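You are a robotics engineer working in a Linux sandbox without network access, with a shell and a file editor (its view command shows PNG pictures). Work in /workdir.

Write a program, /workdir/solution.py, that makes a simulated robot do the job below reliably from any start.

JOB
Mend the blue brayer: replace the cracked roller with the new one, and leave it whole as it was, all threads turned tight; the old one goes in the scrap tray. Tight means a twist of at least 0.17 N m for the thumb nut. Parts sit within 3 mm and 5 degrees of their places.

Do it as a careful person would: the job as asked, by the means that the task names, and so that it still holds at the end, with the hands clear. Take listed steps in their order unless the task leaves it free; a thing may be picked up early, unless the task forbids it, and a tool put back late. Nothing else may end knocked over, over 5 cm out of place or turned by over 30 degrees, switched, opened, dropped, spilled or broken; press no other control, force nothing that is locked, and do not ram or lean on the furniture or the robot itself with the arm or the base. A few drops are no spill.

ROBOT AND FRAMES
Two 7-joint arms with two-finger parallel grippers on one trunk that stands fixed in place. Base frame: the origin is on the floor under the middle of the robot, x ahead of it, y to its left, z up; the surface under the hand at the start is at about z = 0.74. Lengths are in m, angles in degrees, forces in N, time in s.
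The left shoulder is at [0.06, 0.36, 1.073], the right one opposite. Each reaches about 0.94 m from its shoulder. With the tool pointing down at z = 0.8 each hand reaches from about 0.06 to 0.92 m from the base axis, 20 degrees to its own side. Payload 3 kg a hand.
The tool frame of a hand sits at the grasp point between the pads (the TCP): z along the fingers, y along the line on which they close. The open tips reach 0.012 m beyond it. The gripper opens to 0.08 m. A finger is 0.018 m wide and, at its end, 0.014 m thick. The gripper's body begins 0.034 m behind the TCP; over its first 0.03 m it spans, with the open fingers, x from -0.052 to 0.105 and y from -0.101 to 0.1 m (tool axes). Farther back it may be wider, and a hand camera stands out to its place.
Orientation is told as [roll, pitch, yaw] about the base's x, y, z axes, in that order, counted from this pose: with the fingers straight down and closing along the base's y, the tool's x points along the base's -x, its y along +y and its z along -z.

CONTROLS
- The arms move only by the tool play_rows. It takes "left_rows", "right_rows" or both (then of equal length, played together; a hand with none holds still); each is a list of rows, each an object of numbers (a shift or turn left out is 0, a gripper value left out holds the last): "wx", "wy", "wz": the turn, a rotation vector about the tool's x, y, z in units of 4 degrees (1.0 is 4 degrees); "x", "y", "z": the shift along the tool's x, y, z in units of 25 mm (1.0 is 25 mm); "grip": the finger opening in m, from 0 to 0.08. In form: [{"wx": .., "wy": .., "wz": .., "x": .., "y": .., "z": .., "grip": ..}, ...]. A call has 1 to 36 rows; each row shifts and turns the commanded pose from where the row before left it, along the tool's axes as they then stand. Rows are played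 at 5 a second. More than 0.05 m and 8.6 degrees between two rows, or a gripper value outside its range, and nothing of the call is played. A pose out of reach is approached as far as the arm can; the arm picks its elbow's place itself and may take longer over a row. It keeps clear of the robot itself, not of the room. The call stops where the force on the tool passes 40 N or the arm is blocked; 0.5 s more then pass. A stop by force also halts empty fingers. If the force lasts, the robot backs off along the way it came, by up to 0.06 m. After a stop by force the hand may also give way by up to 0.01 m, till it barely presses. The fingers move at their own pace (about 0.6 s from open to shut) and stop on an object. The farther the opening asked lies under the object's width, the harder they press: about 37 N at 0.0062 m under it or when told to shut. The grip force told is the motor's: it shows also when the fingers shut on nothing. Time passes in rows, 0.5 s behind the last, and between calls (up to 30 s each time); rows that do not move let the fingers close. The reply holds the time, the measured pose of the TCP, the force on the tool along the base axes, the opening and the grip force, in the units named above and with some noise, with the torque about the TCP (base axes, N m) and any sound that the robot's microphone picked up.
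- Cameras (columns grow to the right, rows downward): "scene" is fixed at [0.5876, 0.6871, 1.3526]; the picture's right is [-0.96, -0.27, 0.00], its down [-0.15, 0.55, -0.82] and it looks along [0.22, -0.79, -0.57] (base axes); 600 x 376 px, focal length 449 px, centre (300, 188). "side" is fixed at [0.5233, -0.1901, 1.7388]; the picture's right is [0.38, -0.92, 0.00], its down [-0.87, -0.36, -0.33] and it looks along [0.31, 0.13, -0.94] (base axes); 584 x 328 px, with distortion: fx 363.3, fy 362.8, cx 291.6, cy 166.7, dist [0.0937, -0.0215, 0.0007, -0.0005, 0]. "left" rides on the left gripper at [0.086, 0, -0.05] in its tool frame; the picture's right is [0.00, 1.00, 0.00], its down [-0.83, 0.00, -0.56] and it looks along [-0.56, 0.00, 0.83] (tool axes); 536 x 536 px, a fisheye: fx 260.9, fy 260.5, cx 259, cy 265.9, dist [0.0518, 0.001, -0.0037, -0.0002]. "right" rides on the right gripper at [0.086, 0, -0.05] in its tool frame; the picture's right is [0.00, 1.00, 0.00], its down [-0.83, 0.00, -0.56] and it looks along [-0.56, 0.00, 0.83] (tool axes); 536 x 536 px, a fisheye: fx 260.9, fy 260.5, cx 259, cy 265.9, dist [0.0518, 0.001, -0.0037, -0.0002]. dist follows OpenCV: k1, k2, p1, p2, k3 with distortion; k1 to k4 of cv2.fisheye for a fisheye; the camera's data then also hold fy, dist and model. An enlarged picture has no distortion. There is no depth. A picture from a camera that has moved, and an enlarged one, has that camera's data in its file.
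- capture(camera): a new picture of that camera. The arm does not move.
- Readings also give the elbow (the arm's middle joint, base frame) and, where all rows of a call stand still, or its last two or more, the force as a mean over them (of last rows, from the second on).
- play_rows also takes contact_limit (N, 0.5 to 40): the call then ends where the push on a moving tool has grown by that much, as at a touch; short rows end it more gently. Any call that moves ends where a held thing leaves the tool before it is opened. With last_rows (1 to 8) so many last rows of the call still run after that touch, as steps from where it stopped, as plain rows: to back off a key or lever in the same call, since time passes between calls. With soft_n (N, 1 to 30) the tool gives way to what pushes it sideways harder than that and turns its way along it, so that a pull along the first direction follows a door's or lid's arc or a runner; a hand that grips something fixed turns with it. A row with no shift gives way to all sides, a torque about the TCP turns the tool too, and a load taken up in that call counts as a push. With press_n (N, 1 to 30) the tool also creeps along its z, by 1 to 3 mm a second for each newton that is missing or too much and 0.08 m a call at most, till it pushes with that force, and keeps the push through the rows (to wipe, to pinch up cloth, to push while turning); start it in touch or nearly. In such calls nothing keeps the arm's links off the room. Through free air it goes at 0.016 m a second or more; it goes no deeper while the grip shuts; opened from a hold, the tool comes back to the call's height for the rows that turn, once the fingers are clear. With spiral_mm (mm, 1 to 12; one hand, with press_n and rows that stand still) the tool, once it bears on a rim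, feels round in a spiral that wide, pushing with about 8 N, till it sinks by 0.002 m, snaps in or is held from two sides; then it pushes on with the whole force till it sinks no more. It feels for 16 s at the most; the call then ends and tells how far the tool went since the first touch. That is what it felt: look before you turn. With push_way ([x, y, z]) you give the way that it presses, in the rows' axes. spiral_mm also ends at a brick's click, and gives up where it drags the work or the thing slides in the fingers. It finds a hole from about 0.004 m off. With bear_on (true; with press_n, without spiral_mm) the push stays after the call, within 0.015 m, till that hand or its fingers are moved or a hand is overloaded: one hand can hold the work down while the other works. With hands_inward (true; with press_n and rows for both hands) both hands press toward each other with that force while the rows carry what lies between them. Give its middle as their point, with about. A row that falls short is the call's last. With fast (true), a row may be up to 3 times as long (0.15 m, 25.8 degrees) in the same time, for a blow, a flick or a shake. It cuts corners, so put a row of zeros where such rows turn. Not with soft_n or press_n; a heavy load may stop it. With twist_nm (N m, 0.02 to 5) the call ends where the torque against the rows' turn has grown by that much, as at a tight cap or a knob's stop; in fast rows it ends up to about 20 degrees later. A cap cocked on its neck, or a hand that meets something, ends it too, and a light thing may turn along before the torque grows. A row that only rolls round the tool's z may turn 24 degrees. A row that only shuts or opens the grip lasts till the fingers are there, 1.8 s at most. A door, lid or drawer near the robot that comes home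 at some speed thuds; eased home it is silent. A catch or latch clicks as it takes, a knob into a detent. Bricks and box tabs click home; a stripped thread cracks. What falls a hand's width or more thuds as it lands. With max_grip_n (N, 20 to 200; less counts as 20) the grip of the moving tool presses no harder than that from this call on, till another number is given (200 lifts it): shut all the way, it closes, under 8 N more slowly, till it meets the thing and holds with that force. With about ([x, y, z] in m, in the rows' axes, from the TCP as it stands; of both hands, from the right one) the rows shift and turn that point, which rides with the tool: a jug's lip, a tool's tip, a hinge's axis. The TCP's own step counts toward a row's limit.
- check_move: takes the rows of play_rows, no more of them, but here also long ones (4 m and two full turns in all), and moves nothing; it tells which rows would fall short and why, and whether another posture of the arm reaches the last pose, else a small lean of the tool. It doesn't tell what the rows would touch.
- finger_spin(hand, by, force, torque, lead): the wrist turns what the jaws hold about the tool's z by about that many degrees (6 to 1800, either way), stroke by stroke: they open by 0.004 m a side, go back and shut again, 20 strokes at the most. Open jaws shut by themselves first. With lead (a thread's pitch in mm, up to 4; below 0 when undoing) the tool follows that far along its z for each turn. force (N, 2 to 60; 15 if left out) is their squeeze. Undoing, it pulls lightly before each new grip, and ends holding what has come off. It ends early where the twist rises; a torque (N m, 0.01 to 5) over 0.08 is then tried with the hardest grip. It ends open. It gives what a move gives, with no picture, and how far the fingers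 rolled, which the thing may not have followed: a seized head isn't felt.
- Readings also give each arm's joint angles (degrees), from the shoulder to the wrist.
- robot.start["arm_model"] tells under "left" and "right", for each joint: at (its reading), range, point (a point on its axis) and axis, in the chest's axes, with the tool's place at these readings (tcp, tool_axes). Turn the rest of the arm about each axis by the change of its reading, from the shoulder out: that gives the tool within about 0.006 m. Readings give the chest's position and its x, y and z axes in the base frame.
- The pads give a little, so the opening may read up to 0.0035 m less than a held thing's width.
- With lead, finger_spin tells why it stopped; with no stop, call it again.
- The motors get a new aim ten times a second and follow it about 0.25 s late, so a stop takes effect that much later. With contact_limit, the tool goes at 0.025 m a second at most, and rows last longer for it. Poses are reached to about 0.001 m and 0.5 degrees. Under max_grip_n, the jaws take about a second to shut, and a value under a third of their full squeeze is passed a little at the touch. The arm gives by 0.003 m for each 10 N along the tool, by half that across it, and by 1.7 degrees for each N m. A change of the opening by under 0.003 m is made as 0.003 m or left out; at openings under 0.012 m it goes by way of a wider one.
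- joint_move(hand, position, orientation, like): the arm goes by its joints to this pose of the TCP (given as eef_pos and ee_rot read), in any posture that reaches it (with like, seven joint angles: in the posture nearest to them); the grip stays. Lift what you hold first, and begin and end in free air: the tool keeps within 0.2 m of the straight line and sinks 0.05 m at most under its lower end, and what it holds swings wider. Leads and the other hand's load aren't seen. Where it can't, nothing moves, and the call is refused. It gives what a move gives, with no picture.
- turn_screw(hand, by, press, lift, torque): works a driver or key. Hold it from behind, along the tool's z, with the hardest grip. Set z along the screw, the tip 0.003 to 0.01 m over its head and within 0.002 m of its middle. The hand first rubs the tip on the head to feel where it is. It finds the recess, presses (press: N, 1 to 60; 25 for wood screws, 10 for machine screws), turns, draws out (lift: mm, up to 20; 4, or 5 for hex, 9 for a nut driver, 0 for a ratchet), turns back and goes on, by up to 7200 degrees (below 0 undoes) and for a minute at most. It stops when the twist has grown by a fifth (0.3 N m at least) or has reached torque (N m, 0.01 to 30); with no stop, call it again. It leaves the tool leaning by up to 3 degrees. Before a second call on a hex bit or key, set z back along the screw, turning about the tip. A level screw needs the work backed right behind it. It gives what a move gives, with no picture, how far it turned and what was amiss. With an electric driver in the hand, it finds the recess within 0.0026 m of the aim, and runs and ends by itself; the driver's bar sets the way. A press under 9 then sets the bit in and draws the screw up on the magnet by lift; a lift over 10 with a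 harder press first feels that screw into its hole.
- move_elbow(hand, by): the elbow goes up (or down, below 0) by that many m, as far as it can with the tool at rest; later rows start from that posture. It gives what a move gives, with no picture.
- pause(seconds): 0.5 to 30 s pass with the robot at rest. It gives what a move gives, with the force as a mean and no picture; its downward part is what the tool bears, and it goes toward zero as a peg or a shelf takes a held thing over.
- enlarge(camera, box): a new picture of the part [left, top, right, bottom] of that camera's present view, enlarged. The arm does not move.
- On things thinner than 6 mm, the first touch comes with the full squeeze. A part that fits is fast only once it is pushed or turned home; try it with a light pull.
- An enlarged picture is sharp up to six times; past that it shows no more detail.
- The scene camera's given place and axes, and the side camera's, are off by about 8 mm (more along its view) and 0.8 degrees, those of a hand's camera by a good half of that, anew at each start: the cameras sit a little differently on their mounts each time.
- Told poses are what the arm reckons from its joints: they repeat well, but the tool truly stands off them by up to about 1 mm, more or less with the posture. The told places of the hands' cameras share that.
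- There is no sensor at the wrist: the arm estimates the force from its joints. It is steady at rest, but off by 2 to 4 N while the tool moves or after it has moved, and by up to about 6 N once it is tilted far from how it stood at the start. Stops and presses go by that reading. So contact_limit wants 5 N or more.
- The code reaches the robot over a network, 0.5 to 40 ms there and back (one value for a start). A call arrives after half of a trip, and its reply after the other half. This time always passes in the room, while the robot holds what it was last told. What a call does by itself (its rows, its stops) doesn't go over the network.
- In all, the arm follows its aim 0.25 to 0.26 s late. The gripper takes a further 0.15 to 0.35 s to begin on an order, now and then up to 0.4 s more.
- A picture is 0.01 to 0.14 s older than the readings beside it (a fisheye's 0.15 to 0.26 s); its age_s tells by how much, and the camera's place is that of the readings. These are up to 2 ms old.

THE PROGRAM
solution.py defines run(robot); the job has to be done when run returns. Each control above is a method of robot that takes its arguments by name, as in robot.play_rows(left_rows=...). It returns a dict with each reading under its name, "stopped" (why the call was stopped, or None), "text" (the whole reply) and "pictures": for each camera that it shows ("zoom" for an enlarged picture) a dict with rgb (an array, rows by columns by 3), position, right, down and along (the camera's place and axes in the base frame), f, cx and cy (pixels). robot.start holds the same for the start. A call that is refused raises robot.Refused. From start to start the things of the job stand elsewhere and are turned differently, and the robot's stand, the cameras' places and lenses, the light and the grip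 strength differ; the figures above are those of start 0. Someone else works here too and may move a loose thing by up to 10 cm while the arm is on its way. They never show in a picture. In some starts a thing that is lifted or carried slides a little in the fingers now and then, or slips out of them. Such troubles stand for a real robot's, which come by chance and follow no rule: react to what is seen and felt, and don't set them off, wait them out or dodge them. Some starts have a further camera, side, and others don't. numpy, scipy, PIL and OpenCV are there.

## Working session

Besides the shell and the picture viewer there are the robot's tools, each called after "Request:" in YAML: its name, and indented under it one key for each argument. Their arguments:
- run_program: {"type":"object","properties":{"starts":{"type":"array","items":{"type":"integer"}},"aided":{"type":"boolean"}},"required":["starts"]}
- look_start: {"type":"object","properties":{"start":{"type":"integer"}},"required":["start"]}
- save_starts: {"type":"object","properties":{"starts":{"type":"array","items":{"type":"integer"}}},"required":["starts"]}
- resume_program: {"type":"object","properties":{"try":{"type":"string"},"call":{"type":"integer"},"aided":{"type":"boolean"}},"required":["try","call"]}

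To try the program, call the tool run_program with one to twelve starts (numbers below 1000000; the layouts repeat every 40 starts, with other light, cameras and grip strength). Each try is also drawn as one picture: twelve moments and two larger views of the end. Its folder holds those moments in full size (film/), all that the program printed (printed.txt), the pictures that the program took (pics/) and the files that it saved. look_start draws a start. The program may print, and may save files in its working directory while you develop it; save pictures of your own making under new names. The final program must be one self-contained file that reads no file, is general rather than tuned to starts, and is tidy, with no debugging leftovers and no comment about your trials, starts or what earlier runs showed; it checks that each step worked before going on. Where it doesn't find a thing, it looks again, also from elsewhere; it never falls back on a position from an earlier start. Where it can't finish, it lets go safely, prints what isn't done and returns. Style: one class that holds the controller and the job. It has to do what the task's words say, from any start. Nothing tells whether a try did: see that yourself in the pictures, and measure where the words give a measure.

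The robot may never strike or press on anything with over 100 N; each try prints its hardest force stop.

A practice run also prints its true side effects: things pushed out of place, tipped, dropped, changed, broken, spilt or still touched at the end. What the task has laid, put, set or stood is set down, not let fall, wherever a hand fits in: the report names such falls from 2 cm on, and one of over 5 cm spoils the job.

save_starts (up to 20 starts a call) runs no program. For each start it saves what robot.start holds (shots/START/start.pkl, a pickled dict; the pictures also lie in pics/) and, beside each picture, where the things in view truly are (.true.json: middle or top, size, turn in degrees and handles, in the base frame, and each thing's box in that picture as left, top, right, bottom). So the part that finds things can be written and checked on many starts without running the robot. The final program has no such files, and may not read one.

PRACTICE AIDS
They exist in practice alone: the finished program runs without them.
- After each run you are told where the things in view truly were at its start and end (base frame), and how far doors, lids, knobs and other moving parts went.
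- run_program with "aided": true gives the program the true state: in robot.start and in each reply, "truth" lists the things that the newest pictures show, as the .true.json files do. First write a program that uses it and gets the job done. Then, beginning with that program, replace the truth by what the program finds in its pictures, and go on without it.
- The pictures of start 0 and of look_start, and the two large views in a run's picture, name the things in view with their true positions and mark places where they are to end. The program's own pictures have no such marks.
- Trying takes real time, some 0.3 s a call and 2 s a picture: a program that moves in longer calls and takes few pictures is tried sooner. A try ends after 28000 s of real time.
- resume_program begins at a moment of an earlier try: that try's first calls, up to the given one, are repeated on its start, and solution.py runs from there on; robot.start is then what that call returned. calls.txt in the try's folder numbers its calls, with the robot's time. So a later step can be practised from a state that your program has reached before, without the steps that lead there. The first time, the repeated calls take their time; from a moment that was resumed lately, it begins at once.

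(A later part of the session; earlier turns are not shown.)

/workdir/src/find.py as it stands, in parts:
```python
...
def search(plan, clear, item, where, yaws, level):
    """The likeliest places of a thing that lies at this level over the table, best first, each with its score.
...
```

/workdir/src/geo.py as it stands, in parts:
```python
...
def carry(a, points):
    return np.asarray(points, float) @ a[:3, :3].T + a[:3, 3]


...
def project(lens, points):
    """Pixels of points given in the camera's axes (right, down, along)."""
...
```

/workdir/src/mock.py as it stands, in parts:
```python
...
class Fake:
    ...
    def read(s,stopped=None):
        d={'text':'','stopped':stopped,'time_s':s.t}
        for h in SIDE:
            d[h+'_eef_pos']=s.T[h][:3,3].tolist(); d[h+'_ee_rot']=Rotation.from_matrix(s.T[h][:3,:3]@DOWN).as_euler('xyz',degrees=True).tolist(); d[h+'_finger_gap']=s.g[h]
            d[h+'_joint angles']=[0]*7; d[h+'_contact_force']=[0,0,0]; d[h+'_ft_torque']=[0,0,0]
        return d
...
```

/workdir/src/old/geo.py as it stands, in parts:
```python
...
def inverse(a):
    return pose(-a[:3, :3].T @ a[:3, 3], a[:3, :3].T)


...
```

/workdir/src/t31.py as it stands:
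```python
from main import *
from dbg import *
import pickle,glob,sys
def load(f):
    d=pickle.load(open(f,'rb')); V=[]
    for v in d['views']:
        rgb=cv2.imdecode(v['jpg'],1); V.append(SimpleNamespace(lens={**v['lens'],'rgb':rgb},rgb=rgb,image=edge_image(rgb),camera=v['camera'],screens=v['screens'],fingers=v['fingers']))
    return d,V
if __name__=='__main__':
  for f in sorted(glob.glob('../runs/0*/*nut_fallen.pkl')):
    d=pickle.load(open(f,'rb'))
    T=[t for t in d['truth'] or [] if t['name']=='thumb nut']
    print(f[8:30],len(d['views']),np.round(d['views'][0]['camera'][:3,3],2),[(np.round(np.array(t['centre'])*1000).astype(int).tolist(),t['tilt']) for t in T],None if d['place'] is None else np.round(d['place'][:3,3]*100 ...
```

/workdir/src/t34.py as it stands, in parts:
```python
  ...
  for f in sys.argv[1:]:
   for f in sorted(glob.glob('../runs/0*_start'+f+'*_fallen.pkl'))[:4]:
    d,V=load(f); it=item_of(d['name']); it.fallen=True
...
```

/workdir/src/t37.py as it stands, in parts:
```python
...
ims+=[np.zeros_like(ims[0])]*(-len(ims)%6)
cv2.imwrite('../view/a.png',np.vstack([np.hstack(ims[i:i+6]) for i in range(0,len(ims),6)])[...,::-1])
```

```bash
cd /workdir/runs; for d in 034_*; do echo "$d inj $(grep -c INJECTED $d/log.txt) natural $(grep -c 'held thing left' $d/log.txt): $(grep -A40 INJECTED $d/log.txt | grep -E 'INJECTED| find ' | awk '/INJECTED/{k=$5"/"$6;w=1;next} w{printf "%s(%s) ", $4 substr($5,1,1),k; w=0}')"; done
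cat > last.sh <<'E'
n=$(grep -n "INJECTED\|held thing left" $1/log.txt | tail -${4:-1} | head -1 | cut -d: -f1); echo "## $1"; tail -n +$n $1/log.txt | grep -vE "steer miss|stops so far|retrieve|look_closely|ease |^  *File|^    [a-z]" | sed -n "$2" | sed 's/ thumb nut//; s/array//; s/  */ /g' | cut -c1-${3:-150}
E
bash last.sh 034_start298 1,14p 170; bash last.sh 034_start296 1,14p 170
```

```text
034_start281 inj 10 natural 0: neart(15/17) neart(5/8) crackedr(6/8) newr(8/22) newr(7/25) brayer(3/4) keeperp(9/35) keeperp(13/26) keeperp(7/23) neart(5/22) 
034_start282 inj 4 natural 3: fart(17/19) keeperp(9/19) neart(23/27) neart(15/21) 
034_start283 inj 4 natural 0: brayer(5/11) neart(15/25) neart(6/11) neart(5/11) 
034_start284 inj 8 natural 0: fart(13/27) fart(2/5) newr(14/15) newr(13/17) brayer(3/4) keeperp(5/33) keeperp(24/31) neart(16/28) 
034_start285 inj 5 natural 0: newr(4/15) newr(6/13) brayer(5/8) keeperp(23/34) crackedr(2/19) 
034_start287 inj 6 natural 0: newr(15/20) newr(5/7) brayer(5/7) neart(12/16) neart(15/23) neart(4/7) 
034_start290 inj 6 natural 0: neart(11/22) fart(5/16) keeperp(36/37) crackedr(14/19) crackedr(3/8) newr(16/17) 
034_start291 inj 7 natural 0: brayer(6/9) keeperp(11/28) keeperp(4/18) crackedr(20/23) crackedr(22/25) neart(11/24) fart(11/26) 
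034_start293 inj 7 natural 0: brayer(3/10) fart(15/17) fart(4/7) fart(3/4) keeperp(6/25) newr(10/33) keeperp(11/19) 
034_start296 inj 8 natural 0: brayer(9/12) neart(13/22) neart(2/5) fart(25/29) fart(5/7) crackedr(6/8) keeperp(12/32) neart(15/27) 
034_start298 inj 1 natural 0: neart(4/22) 
034_start300 inj 7 natural 4: neart(16/23) keeperp(15/39) keeperp(27/35) brayer(8/10) keeperp(17/18) fart(14/27) fart(4/14) 
## 034_start298
 232 400.6 INJECTED slip 4 22 [ 619. -178.1 796. ][-0.3 -0.1 77.1]
 233 401.3 ! {} None ['heard: thud'] F [-1.0, -0.5, -1.7] [0.3, 0.7, 1.7] T [0.04, -0.1, 0.13]
 236 405.1 find near
 244 420.1 spot right near False - cpu 0.2 []
 247 424.3 spot right near False - cpu 0.3 []
 250 427.8 spot right near False - cpu 0.3 []
 254 434.7 spot left near False - cpu 0.2 []
 258 440.5 spot right near False - cpu 0.2 []
 262 445.1 spot left near False - cpu 0.2 []
 266 451.5 spot right near False - cpu 0.3 []
 270 460.0 spot left near False - cpu 0.2 []
 274 467.2 spot right near False - cpu 0.3 []
 278 473.1 spot left near False - cpu 0.2 []
 284 481.3 lie near 1 share 0.34 (([ 700., -440., 752.]), 'tilt 68') 
## 034_start296
 593 970.7 INJECTED slip 15 27 [573.6 11. 792.8][-0. 0.2 86. ]
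 594 971.4 ! {} None ['heard: thud, thud'] F [-0.2, -0.4, -2.1] [-0.3, 2.7, -0.2] T [0.05, -0.39, 0.04]
 597 975.1 find near
 604 985.4 spot left near False - cpu 0.2 []
 607 991.0 spot left near False - cpu 0.2 []
 611 998.4 spot right near False - cpu 0.3 []
 615 1005.2 spot left near False - cpu 0.2 []
 619 1010.9 spot right near False - cpu 0.2 []
 623 1015.4 spot left near False - cpu 0.2 []
 627 1021.8 spot right near False - cpu 0.2 []
 631 1030.1 spot left near False - cpu 0.2 []
 635 1037.3 spot right near False - cpu 0.2 []
 639 1043.2 spot left near False - cpu 0.2 []
 643 1049.4 spot right near False - cpu 0.3 []
```

```bash
cd /workdir/runs; bash last.sh 034_start282 1,14p 190; bash last.sh 034_start293 1,12p 190; bash last.sh 034_start291 1,9p 170; grep -B3 -A3 "held thing left" 034_start282/log.txt 034_start300/log.txt | grep -E "held thing|lay |insert$|scrap$" | cut -c1-110
```

```text
## 034_start282
 490 827.4 INJECTED slip 15 21 [ 618.4 -359.2 775.8][ 0.4 0.1 -39.3]
 494 831.4 find near
 500 837.8 lie near 1 share 0.78 (([ 623., -334., 748.]), 'tilt 1') err[ 0.7 0.8 -0.1] yaw 0.1/-92.0 tilt 0
 500 837.8 spot right near True [ 622.6 -334.2 739.9][-0.2 0.5 0.1] err[ 0.7 0.8 -0.1] yaw 0.1/-92.0 tilt 0 cpu 4.6 []
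 500 837.8 lay -> False
 500 837.8 take near Way(right,[ 622.8 -334.1 761.4][-179.8 -0.5 -179.9])
 504 848.5 lie near 1 share 0.75 (([ 623., -335., 748.]), 'tilt 0') err[ 0.7 0.5 -0.1] yaw 0.2/-92.0 tilt 0
 506 854.4 match roller cradle 1 True share [0.49, 0.48] step [ 0.3 -1.8 -0. -0. -0. 0. ] err[ 0.2 0.6 -0. ] yaw 0.1/0.0 tilt 0
 511 861.0 close_on right [ 622.7 -334.5 761.4][ 180. -0. -179.8] -> True gaps 0.0495 0.0238 F [0.7, 0.1, 0.8]
 511 861.0 take -> True
 511 861.0 lay [ 595. -476. 740.][0. 0. 0.]
 514 865.0 match near 1 True share [0.66] step [ 0.7 0.4 -0.2 -0.1 0. 0. ] err[ 0.2 0.2 -0.3] yaw 0.3/-92.0 tilt 0
 521 871.5 match near 1 True share [0.75] step [-0.7 0.3 -0. 0. 0. 0. ] err[ 0.3 0.3 -0. ] yaw 0.0/-93.0 tilt 0
 521 871.5 lay -> True
## 034_start293
 493 826.5 INJECTED slip 11 19 [ 619.8 -365.9 784.6][ 0.2 0. 22.7]
 497 830.8 find keeper plate
 503 845.6 lie keeper plate 1 share 0.33 (([ 582., -319., 767.]), 'tilt 28') err[-23.8 24.8 -0.2] yaw -137.1/44.0 tilt 33
 505 847.4 lie keeper plate 1 share 0.19 (([ 718., -295., 781.]), 'tilt 22') err[111.6 49.2 13.9] yaw -17.4/44.0 tilt 33
 505 847.4 spot right keeper plate False - cpu 6.3 []
 510 858.5 lie keeper plate 1 share 0.28 (([ 579., -318., 758.]), 'tilt 12') err[-26.5 25.5 -8.5] yaw -135.3/44.0 tilt 33
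 510 858.5 spot right keeper plate False - cpu 6.0 []
 515 871.9 lie keeper plate 1 share 0.50 (([ 582., -312., 760.]), 'tilt 18') err[-24.4 31.8 -7. ] yaw -136.2/44.0 tilt 33
 517 873.8 lie keeper plate 1 share 0.19 (([ 870., -647., 753.]), 'tilt 4') err[ 263.8 -302.8 -14.3] yaw 0.4/44.0 tilt 33
 519 875.3 lie keeper plate 1 share 0.25 (([603., 23., 805.]), 'tilt 13') err[ -3.1 367.1 38. ] yaw 107.7/44.0 tilt 33
 521 877.1 lie keeper plate 1 share 0.48 (([ 990., -101., 763.]), 'tilt 11') err[384.2 243.1 -4.3] yaw 165.8/44.0 tilt 33
 521 877.1 spot right keeper plate False - cpu 9.5 []
## 034_start291
 680 1127.1 INJECTED slip 11 26 [ 742.3 -246. 775.6][ 0.1 0.1 57.6]
 684 1131.5 find far
 694 1146.3 lie far 1 share 0.74 (([ 749., -279., 757.]), 'tilt 50') err[ 0.7 -0.4 -0.2] yaw -43.6/-14.0 tilt 50
 694 1146.3 spot right far True [ 744.5 -274.9 751.6][ 2.7 49.9 -43.6] err[ 0.7 -0.4 -0.2] yaw -43.6/-14.0 tilt 50 cpu 4.3 []
 694 1146.3 insert -> False
 694 1146.3 choose_bench -> [ 692.3 -116.6 740. ][-0. 0. -1.3] gaps 0.0506 0.0801 F [1.2, -2.2, 2.2]
 694 1146.3 set_aside far [Way(right,)]
 694 1146.3 tip_up far
 694 1146.3 tip_up -> False
034_start282/log.txt-  62  113.2  lay [ 735.  -516.   761.9][0. 0. 0.]
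034_start282/log.txt:  63  115.7   ! {} stopped in row 7 (right hand): the held thing left the tool; the comma
034_start282/log.txt- 437  723.4  insert
034_start282/log.txt: 438  725.6   ! {} stopped in row 7 (right hand): the held thing left the tool; the comma
034_start282/log.txt- 489  824.7   lay [ 595. -476.  740.][0. 0. 0.]
034_start282/log.txt: 490  827.4    ! {} stopped in row 10 (right hand): the held thing left the tool; the com
034_start300/log.txt-  61   95.5  lay [ 754.  -444.   761.9][  0.   0. 150.]
034_start300/log.txt:  62   97.1   ! {} stopped in row 6 (right hand): the held thing left the tool; the comma
034_start300/log.txt- 303  527.9  lay [ 754. -344.  740.][0. 0. 0.]
034_start300/log.txt: 304  532.9   ! {} stopped in row 15 (right hand): the held thing left the tool; the comm
034_start300/log.txt- 353  615.7  lay [ 734. -544.  740.][0. 0. 0.]
034_start300/log.txt: 354  617.6   ! {} stopped in row 5 (right hand): the held thing left the tool; the comma
034_start300/log.txt- 827 1348.6  insert
034_start300/log.txt: 828 1351.2   ! {} stopped in row 9 (right hand): the held thing left the tool; the comma
```

```bash
cd /workdir/runs; n=$(grep -n "STEP 5" 034_start283/log.txt | cut -d: -f1); tail -n +$n 034_start283/log.txt | grep -vE "steer miss|stops so far|^  *File|^    [a-z]" | sed 's/array//; s/  */ /g' | cut -c1-170 | sed -n '1,42p'
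```

```text
 354 629.6 =========== STEP 5 cpu 70 [-9.0, 49.8, 32.9, 100.0, -11.3, 29.4, -63.5] [-19.2, 13.1, 7.4, 120.6, -2.5, 46.7, -10.2]
 354 629.6 bring cracked roller
 354 629.6 choose_bench -> [703. -50.8 740. ][ 0. -0. 3.8] gaps 0.0505 0.0363 F [1.2, 0.0, 0.1]
 354 629.6 set_aside cracked roller [Way(left,[790.2 198.9 771.9][ 180. 0. -177.]),Way(left,[810.2 200. 771.9][ 180. 0. -177.])]
 354 629.6 take cracked roller Way(right,[686. -96.6 776.4][ 155. 0. -176.2])
 359 652.7 match brayer 1 True share [0.7] step [ 0.3 0.7 -0. -0. -0. 0.3] err[ 0.3 -0.2 -0. ] yaw 4.1/4.0 tilt 0
 363 658.4 ease right [686.6 -96. 776.4][ 155. 0. -175.9] -> 0.0009 gaps 0.0505 0.0564 F [0.3, 0.2, -1.4]
 364 660.1 close_on right [686.6 -96. 776.4][ 155. 0. -175.9] -> True gaps 0.0505 0.0429 F [1.0, 1.8, 0.3]
 364 660.1 take -> True
 364 660.1 lay [674. 170. 761.9][ 0. 0. 90.]
 367 667.2 match cracked roller 1 True share [0.71] step [-0.6 -0.2 -0.7 -0. 0.3 0.1] err[ 0.4 -0.6 1.2] yaw 90.2/91.0 tilt 37
 371 671.3 ease right [672.4 150.5 766.8][-168. 0.3 -90. ] -> 0.0023 gaps 0.0505 0.0429 F [-1.6, -3.9, 5.0]
 375 675.0 match cracked roller 1 True share [0.69] step [ 0.2 -5.3 0.6 0. -0.1 -0. ] err[0.3 0.2 0.5] yaw 90.0/90.0 tilt 22
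 375 675.0 lay -> True
 375 675.0 set_aside cracked roller [Way(left,[790.2 198.9 771.9][ 180. 0. -177.]),Way(left,[810.2 200. 771.9][ 180. 0. -177.])]
 375 675.0 make_room cracked roller
 375 675.0 shift_roller cracked roller
 380 690.8 match cracked roller 1 True share [0.66] step [-0. 0.1 -0.3 0. 0.1 0.3] err[0.3 0.1 0.2] yaw 90.3/90.0 tilt 22
 380 690.8 roll cracked roller left [679.3 170.1 796.1][180. -0. 90.3] [-0. 0. 0.]
 385 699.5 match cracked roller 1 True share [0.68] step [ 0.1 -0.9 0.2 0. -0. 0. ] err[0.2 0.3 0.4] yaw 90.3/90.0 tilt 68
 385 699.5 shift_roller -> True
 385 699.5 take cracked roller Way(left,[661.6 150.3 768.4][174. -0. 90.3])
 390 710.3 match cracked roller 2 True share [0.73] step [-0.3 0.1 -0.2 0. 0. 0. ] err[0. 0. 0.2] yaw 90.3/90.0 tilt 68
 394 716.2 ease left [661.5 150. 768.2][174. 0. 90.3] -> 0.0014 gaps 0.0554 0.0558 F [0.9, 3.3, -0.6]
 395 718.0 close_on left [661.5 150. 768.2][174. 0. 90.3] -> True gaps 0.0429 0.0558 F [1.0, 3.2, -0.6]
 395 718.0 take -> True
 395 718.0 lay [714. 50. 761.9][0. 0. 0.]
 400 724.6 match cracked roller 2 False share [0.1, 0.12] step [-0. -0. 0. 0. -0. -0.] err[-0.8 -1.1 -8.3] yaw 0.1/178.0 tilt 64
 404 728.3 ! {'contact_limit': 9} stopped in row 3 (left hand): the force on the tool changed by as much as was asked; the commanded pose now lies on the row's line, as f
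 405 729.4 ! {'contact_limit': 9} stopped in row 2 (left hand): the force on the tool changed by as much as was asked; the commanded pose now lies on the row's line, as f
 405 729.4 ease left [734. 50.6 766.4][-174. 0. -180.] -> 0.0125 gaps 0.0429 0.0558 F [0.7, -0.2, 0.7]
 409 733.1 match cracked roller 1 False share [0.19, 0.27] step [0. 0. 0. 0. 0. 0.] err[ -2. -2. -21.1] yaw 0.0/177.0 tilt 61
 409 733.1 find cracked roller
 413 740.6 spot right cracked roller False - cpu 1.2 []
 419 751.4 match cracked roller 1 False share [0.24, 0.23] step [ 0. -0. 0. 0. 0. -0.] err[ 0.4 -12.1 -19.7] yaw 12.7/177.0 tilt 61
 421 752.7 match cracked roller 1 False share [0.34, 0.33] step [0. 0. 0. 0. 0. 0.] err[ 25. 465. -18.] yaw 163.9/177.0 tilt 61
 423 753.9 match cracked roller 1 False share [0.18, 0.22] step [-0. 0. 0. -0. -0. -0.] err[226.3 482.8 -20.5] yaw 142.2/177.0 tilt 61
 423 753.9 spot left cracked roller False - cpu 2.1 [0.22, 0.18]
 427 759.4 spot right cracked roller False - cpu 0.9 []
 433 767.2 match cracked roller 1 False share [0.26, 0.26] step [ 0. 0. 0. -0. -0. -0.] err[103.9 481.2 -23.9] yaw -2.4/177.0 tilt 61
 435 768.5 match cracked roller 1 False share [0.27, 0.27] step [ 0. -0. 0. 0. -0. -0.] err[103.7 481.1 -23.8] yaw 177.5/177.0 tilt 61
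 437 769.8 match cracked roller 1 False share [0.22, 0.22] step [ 0. 0. -0. -0. 0. -0.] err[ 91.2 494. -22.3] yaw 71.7/177.0 tilt 61
```

```bash
cd /workdir/runs; n=$(grep -n "STEP 8" 034_start282/log.txt | cut -d: -f1); tail -n +$n 034_start282/log.txt | grep -vE "steer miss|stops so far|^  *File|^    [a-z]" | sed 's/array//; s/  */ /g' | cut -c1-150 | sed -n '2,12p'; grep -n "keeper" 034_start282/log.txt | sed -n '/INJ/,$p' | head -0; grep -A7 "slip 9 19" 034_start282/log.txt | cut -c1-160
cd ../src; cat > t39.py <<'E'
from t31 import *
ims=[]
for f,name in [a.split(':') for a in sys.argv[1:]]:
  for f in sorted(glob.glob('../runs/0*_start'+f+'*_fallen.pkl'))[-12:]:
    d,V=load(f); v=V[0]
    T=[t for t in d['truth'] or [] if name in t['name']]
    if not T or name not in d['name']: continue
    t=min(T,key=lambda t:math.dist(t['centre'],d['extra']['lost'])); c=np.array(t['centre'])
    p=project(v.lens,carry(inverse(v.camera),c)); r=math.dist(c,v.camera[:3,3])
    if r>.3 or sum(f.split('/')[2] in i[0] for i in ims)>2: continue
    h=int(.11*260/r); M=np.float32([[160/h,0,160-p[0]*160/h],[0,160/h,160-p[1]*160/h]])
    im=cv2.warpAffine(v.rgb,M,(320,320)); cv2.putText(im,f.split('start')[1][:8]+' t%d %s'%(t['tilt'],'-' if d['place'] is None else 'F'),(2,14),0,.5,(255,0,255),1); ims.append((f,im))
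ims=[i[1] for i in ims]; ims+=[np.zeros_like(ims[0])]*(-len(ims)%4)
cv2.imwrite('../view/a.png',np.vstack([np.hstack(ims[i:i+4]) for i in range(0,len(ims),4)])[...,::-1])
E
python3 t39.py 282/:keeper 293/:keeper 291/:nut
```

```text
 429 709.3 bring keeper plate
 429 709.3 take keeper plate Way(right,[ 780.8 -235.1 760.5][-180. 0. 0.3])
 434 718.2 match keeper plate 2 True share [0.71] step [-0.1 0.6 -0. 0. -0. -0. ] err[-0.8 0.9 -0. ] yaw 90.3/90.0 tilt 0
 436 722.3 ease right [ 780.2 -235.1 760.5][-180. 0. 0.3] -> 0.0005 gaps 0.0277 0.0356 F [-0.8, 1.5, -1.0]
 437 723.4 close_on right [ 780.2 -235.1 760.5][-180. 0. 0.3] -> True gaps 0.0277 0.0254 F [-0.8, 1.5, -1.3]
 437 723.4 take -> True
 437 723.4 insert
 438 725.6 ! {} stopped in row 7 (right hand): the held thing left the tool; the commanded pose is now the measured one ['stopped in row 7 (right hand
 438 725.6 INJECTED slip 9 19 [ 732.7 -215. 778.5][ 0. 0. 60.3]
 440 727.0 retrieve
 442 729.6 find keeper plate
 438  725.6   INJECTED slip 9 19 [ 732.7 -215.   778.5][ 0.   0.  60.3]
 440  727.0   retrieve
 442  729.6    find keeper plate
 452  754.9     lie keeper plate 1 share 0.79 (array([ 769., -223.,  761.]), 'tilt 9') err[-0.7  0.9  0.6] yaw 71.7/72.0 tilt 10
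 454  756.6     lie keeper plate 1 share 0.77 (array([ 769., -223.,  761.]), 'tilt 9') err[-0.9  1.1 -0.2] yaw 71.8/72.0 tilt 10
 456  758.8     lie keeper plate 1 share 0.76 (array([ 769., -223.,  760.]), 'tilt 9') err[-1.   1.1 -0.4] yaw 71.7/72.0 tilt 10
 458  760.8     lie keeper plate 1 share 0.11 (array([ 675., -229.,  786.]), 'tilt 7') err[-94.5  -5.4  24.7] yaw -80.9/72.0 tilt 10
 458  760.8     spot right keeper plate True [ 748.  -217.8  751.4][-0.7  9.  71.7] err[-0.7  0.9  0.6] yaw 71.7/72.0 tilt 10 cpu 9.4 []
```

View /workdir/view/a.png

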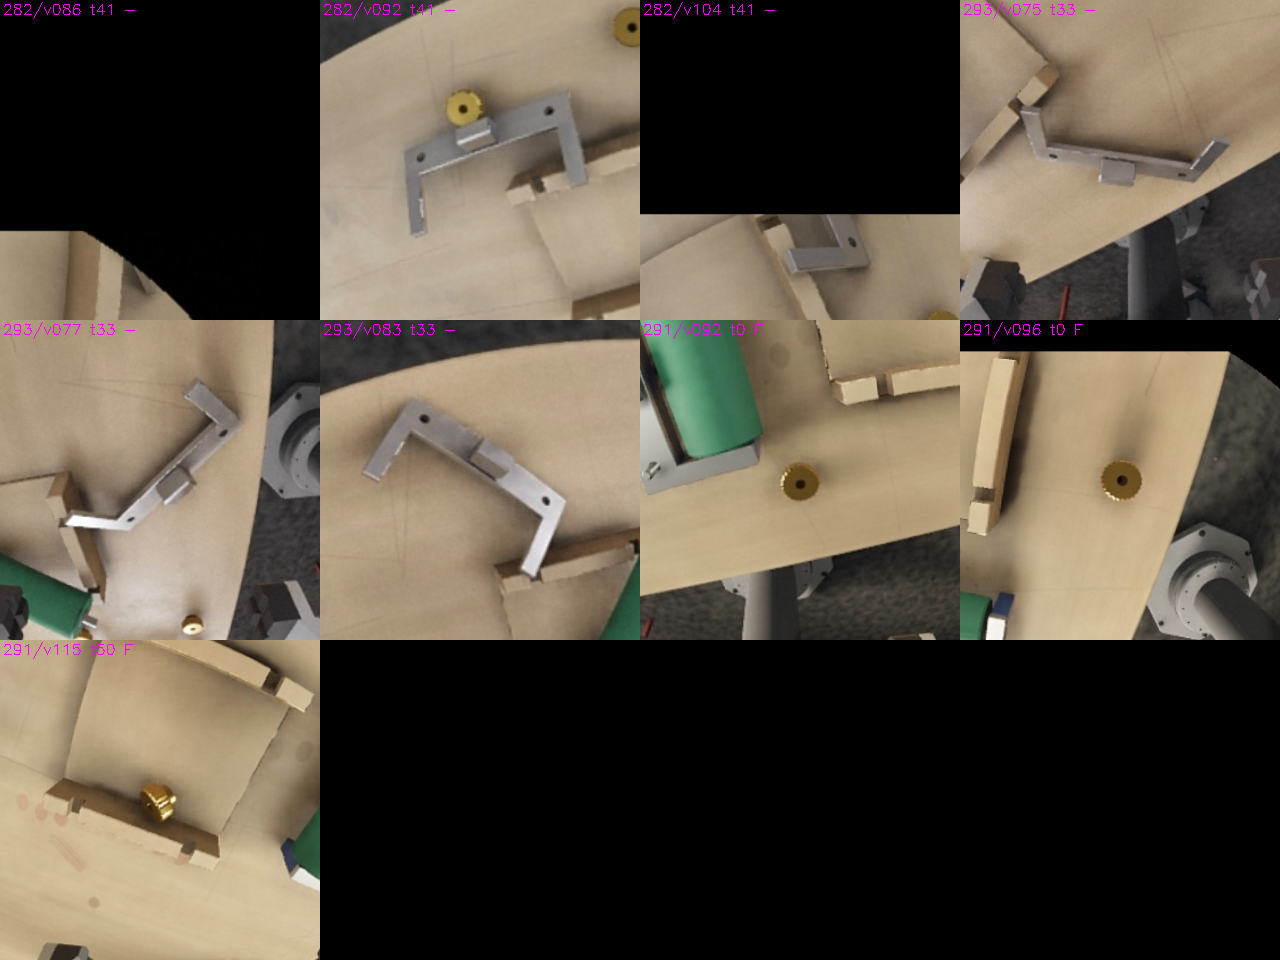

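```bash
cd /workdir/runs; cat > drops.py <<'E'
import re,sys,glob,numpy as np
for f in sorted(glob.glob(sys.argv[1]+'*/log.txt')):
    L=open(f).read().split('\n')
    for i,l in enumerate(L):
        if 'INJECTED slip' in l or 'held thing left' in l and 'INJECTED' not in L[i+1]:
            name=next((x.split('find ')[1] for x in L[i:i+8] if ' find ' in x),'?')
            if sys.argv[2] not in name: continue
            m=re.search(r'\[([^\]]*)\]',l); p=np.array(m[1].split(),float) if 'INJ' in l else None
            s=next((x for x in L[i:i+90] if 'spot' in x and 'True' in x and name in x),None)
            nxt=next((k for k in range(i+2,len(L)) if 'INJECTED' in L[k] or 'STEP' in L[k] or 'FAILED' in L[k]),len(L)-1)
            q=np.array(re.search(r'True \[([^\]]*)\]',s)[1].split(),float) if s else None
            print(f[9:12],name[:4],'nat' if p is None else 'h%.0f'%(p[2]-740),'-' if q is None else 'z%.0f t%s'%(q[2]-740,(re.search(r'tilt (\d+)',s) or [0,'?'])[1]),'' if p is None or q is None else 'd%.0f'%np.hypot(*(p-q)[:2]),'FAIL' if 'FAILED' in L[nxt] else '',end=' | ')
print()
E
python3 drops.py 034 nut; n=$(grep -n "slip 9 19" 034_start282/log.txt | cut -d: -f1); tail -n +$n 034_start282/log.txt | grep -E "keeper|lay|choose|cradle" | sed 's/array//; s/  */ /g' | cut -c1-140 | sed -n '7,32p'
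```

```text
281 near h11 z-0 t0 d1  | 281 near h12 z0 t0 d13  | 281 near h24 z16 t? d41  | 282 far  h12 z-0 t0 d7  | 282 near h12 z0 t0 d161  | 282 near h36 z-0 t0 d25 FAIL | 283 near h12 z0 t0 d13  | 283 near h12 z0 t0 d29  | 283 near h13 z0 t0 d13  | 284 far  h41 z6 t49 d30  | 284 far  h12 z0 t0 d6  | 284 near h41 z-0 t0 d26  | 287 near h61 z0 t0 d32  | 287 near h17 z-0 t0 d17  | 287 near h12 z0 t0 d14  | 290 near h13 z0 t0 d18  | 290 far  h44 z-0 t0 d25  | 291 near h40 z-0 t0 d21  | 291 far  h36 z12 t50 d29 FAIL | 293 far  h13 z-0 t0 d5  | 293 far  h12 z-0 t0 d1  | 293 far  h12 z-0 t0 d1  | 296 near h12 z13 t90 d28  | 296 near h12 z0 t0 d8  | 296 far  h13 z0 t0 d30  | 296 far  h12 z-0 t0 d2  | 296 near h53 -  FAIL | 298 near h56 -  FAIL | 300 near h13 z-0 t0 d12  | 300 far  nat z0 t0   | 300 far  h25 z0 t0 d31  | 300 far  nat z0 t0   | 300 far  h59 z0 t0 d13  | 
 458 760.8 choose_bench -> [ 632.3 -167.7 740. ][ 0. -0. -11.8] gaps 0.0495 0.0799 F [-0.8, 1.4, -0.9]
 467 781.7 lay [ 595. -416. 740.][ 0. 0. 10.]
 480 800.6 lay -> False
 489 824.7 lay [ 595. -476. 740.][0. 0. 0.]
 500 837.8 lay -> False
 506 854.4 match roller cradle 1 True share [0.49, 0.48] step [ 0.3 -1.8 -0. -0. -0. 0. ] err[ 0.2 0.6 -0. ] yaw 0.1/0.0 tilt 0
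 511 861.0 lay [ 595. -476. 740.][0. 0. 0.]
 521 871.5 lay -> True
 529 885.9 take keeper plate Way(right,[ 752.6 -215.9 771.7][171. -0.7 -18.2])
 534 893.4 lie keeper plate 2 share 0.06 (([ 756., -218., 765.]), 'tilt 17') err[126.5 253.7 -4.6] yaw 74.1/92.0 tilt 41
 534 893.4 find keeper plate
 545 923.0 lie keeper plate 1 share 0.07 (([ 677., -224., 791.]), 'tilt 11') err[ 48.2 247.9 21.1] yaw -74.3/92.0 tilt 41
 547 925.3 lie keeper plate 1 share 0.26 (([ 640., -150., 793.]), 'tilt 8') err[ 11.3 321.5 22.8] yaw 169.4/92.0 tilt 41
 547 925.3 spot right keeper plate False - cpu 7.4 []
 550 929.9 spot right keeper plate False - cpu 3.7 []
 555 946.2 lie keeper plate 1 share 0.33 (([686., 162., 794.]), 'tilt 24') err[ 56.7 633.6 24.1] yaw 179.9/92.0 tilt 41
 555 946.2 spot right keeper plate False - cpu 7.4 []
 561 960.3 lie keeper plate 1 share 0.17 (([902., 488., 753.]), 'tilt 5') err[273.1 960. -16.6] yaw -34.9/92.0 tilt 41
 563 961.7 lie keeper plate 1 share 0.21 (([736., 498., 757.]), 'tilt 9') err[107. 969.7 -13.1] yaw -22.4/92.0 tilt 41
 565 963.4 lie keeper plate 1 share 0.00 None 
 567 964.6 lie keeper plate 1 share 0.26 (([888., 520., 751.]), 'tilt 1') err[258.8 991.6 -19.2] yaw 54.8/92.0 tilt 41
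 567 964.6 spot left keeper plate False - cpu 7.4 []
 573 976.1 lie keeper plate 1 share 0.44 (([ 637., -156., 791.]), 'tilt 7') err[ 7.5 315.9 21.3] yaw 171.8/92.0 tilt 41
 575 977.8 lie keeper plate 1 share 0.29 (([ 634., -469., 784.]), 'tilt 6') err[ 4.4 3.5 13.8] yaw 87.0/92.0 tilt 41
 575 977.8 spot right keeper plate False - cpu 6.4 []
 581 988.1 lie keeper plate 1 share 0.30 (([818., 500., 759.]), 'tilt 16') err[188.5 972.1 -10.8] yaw 180.0/92.0 tilt 41
```

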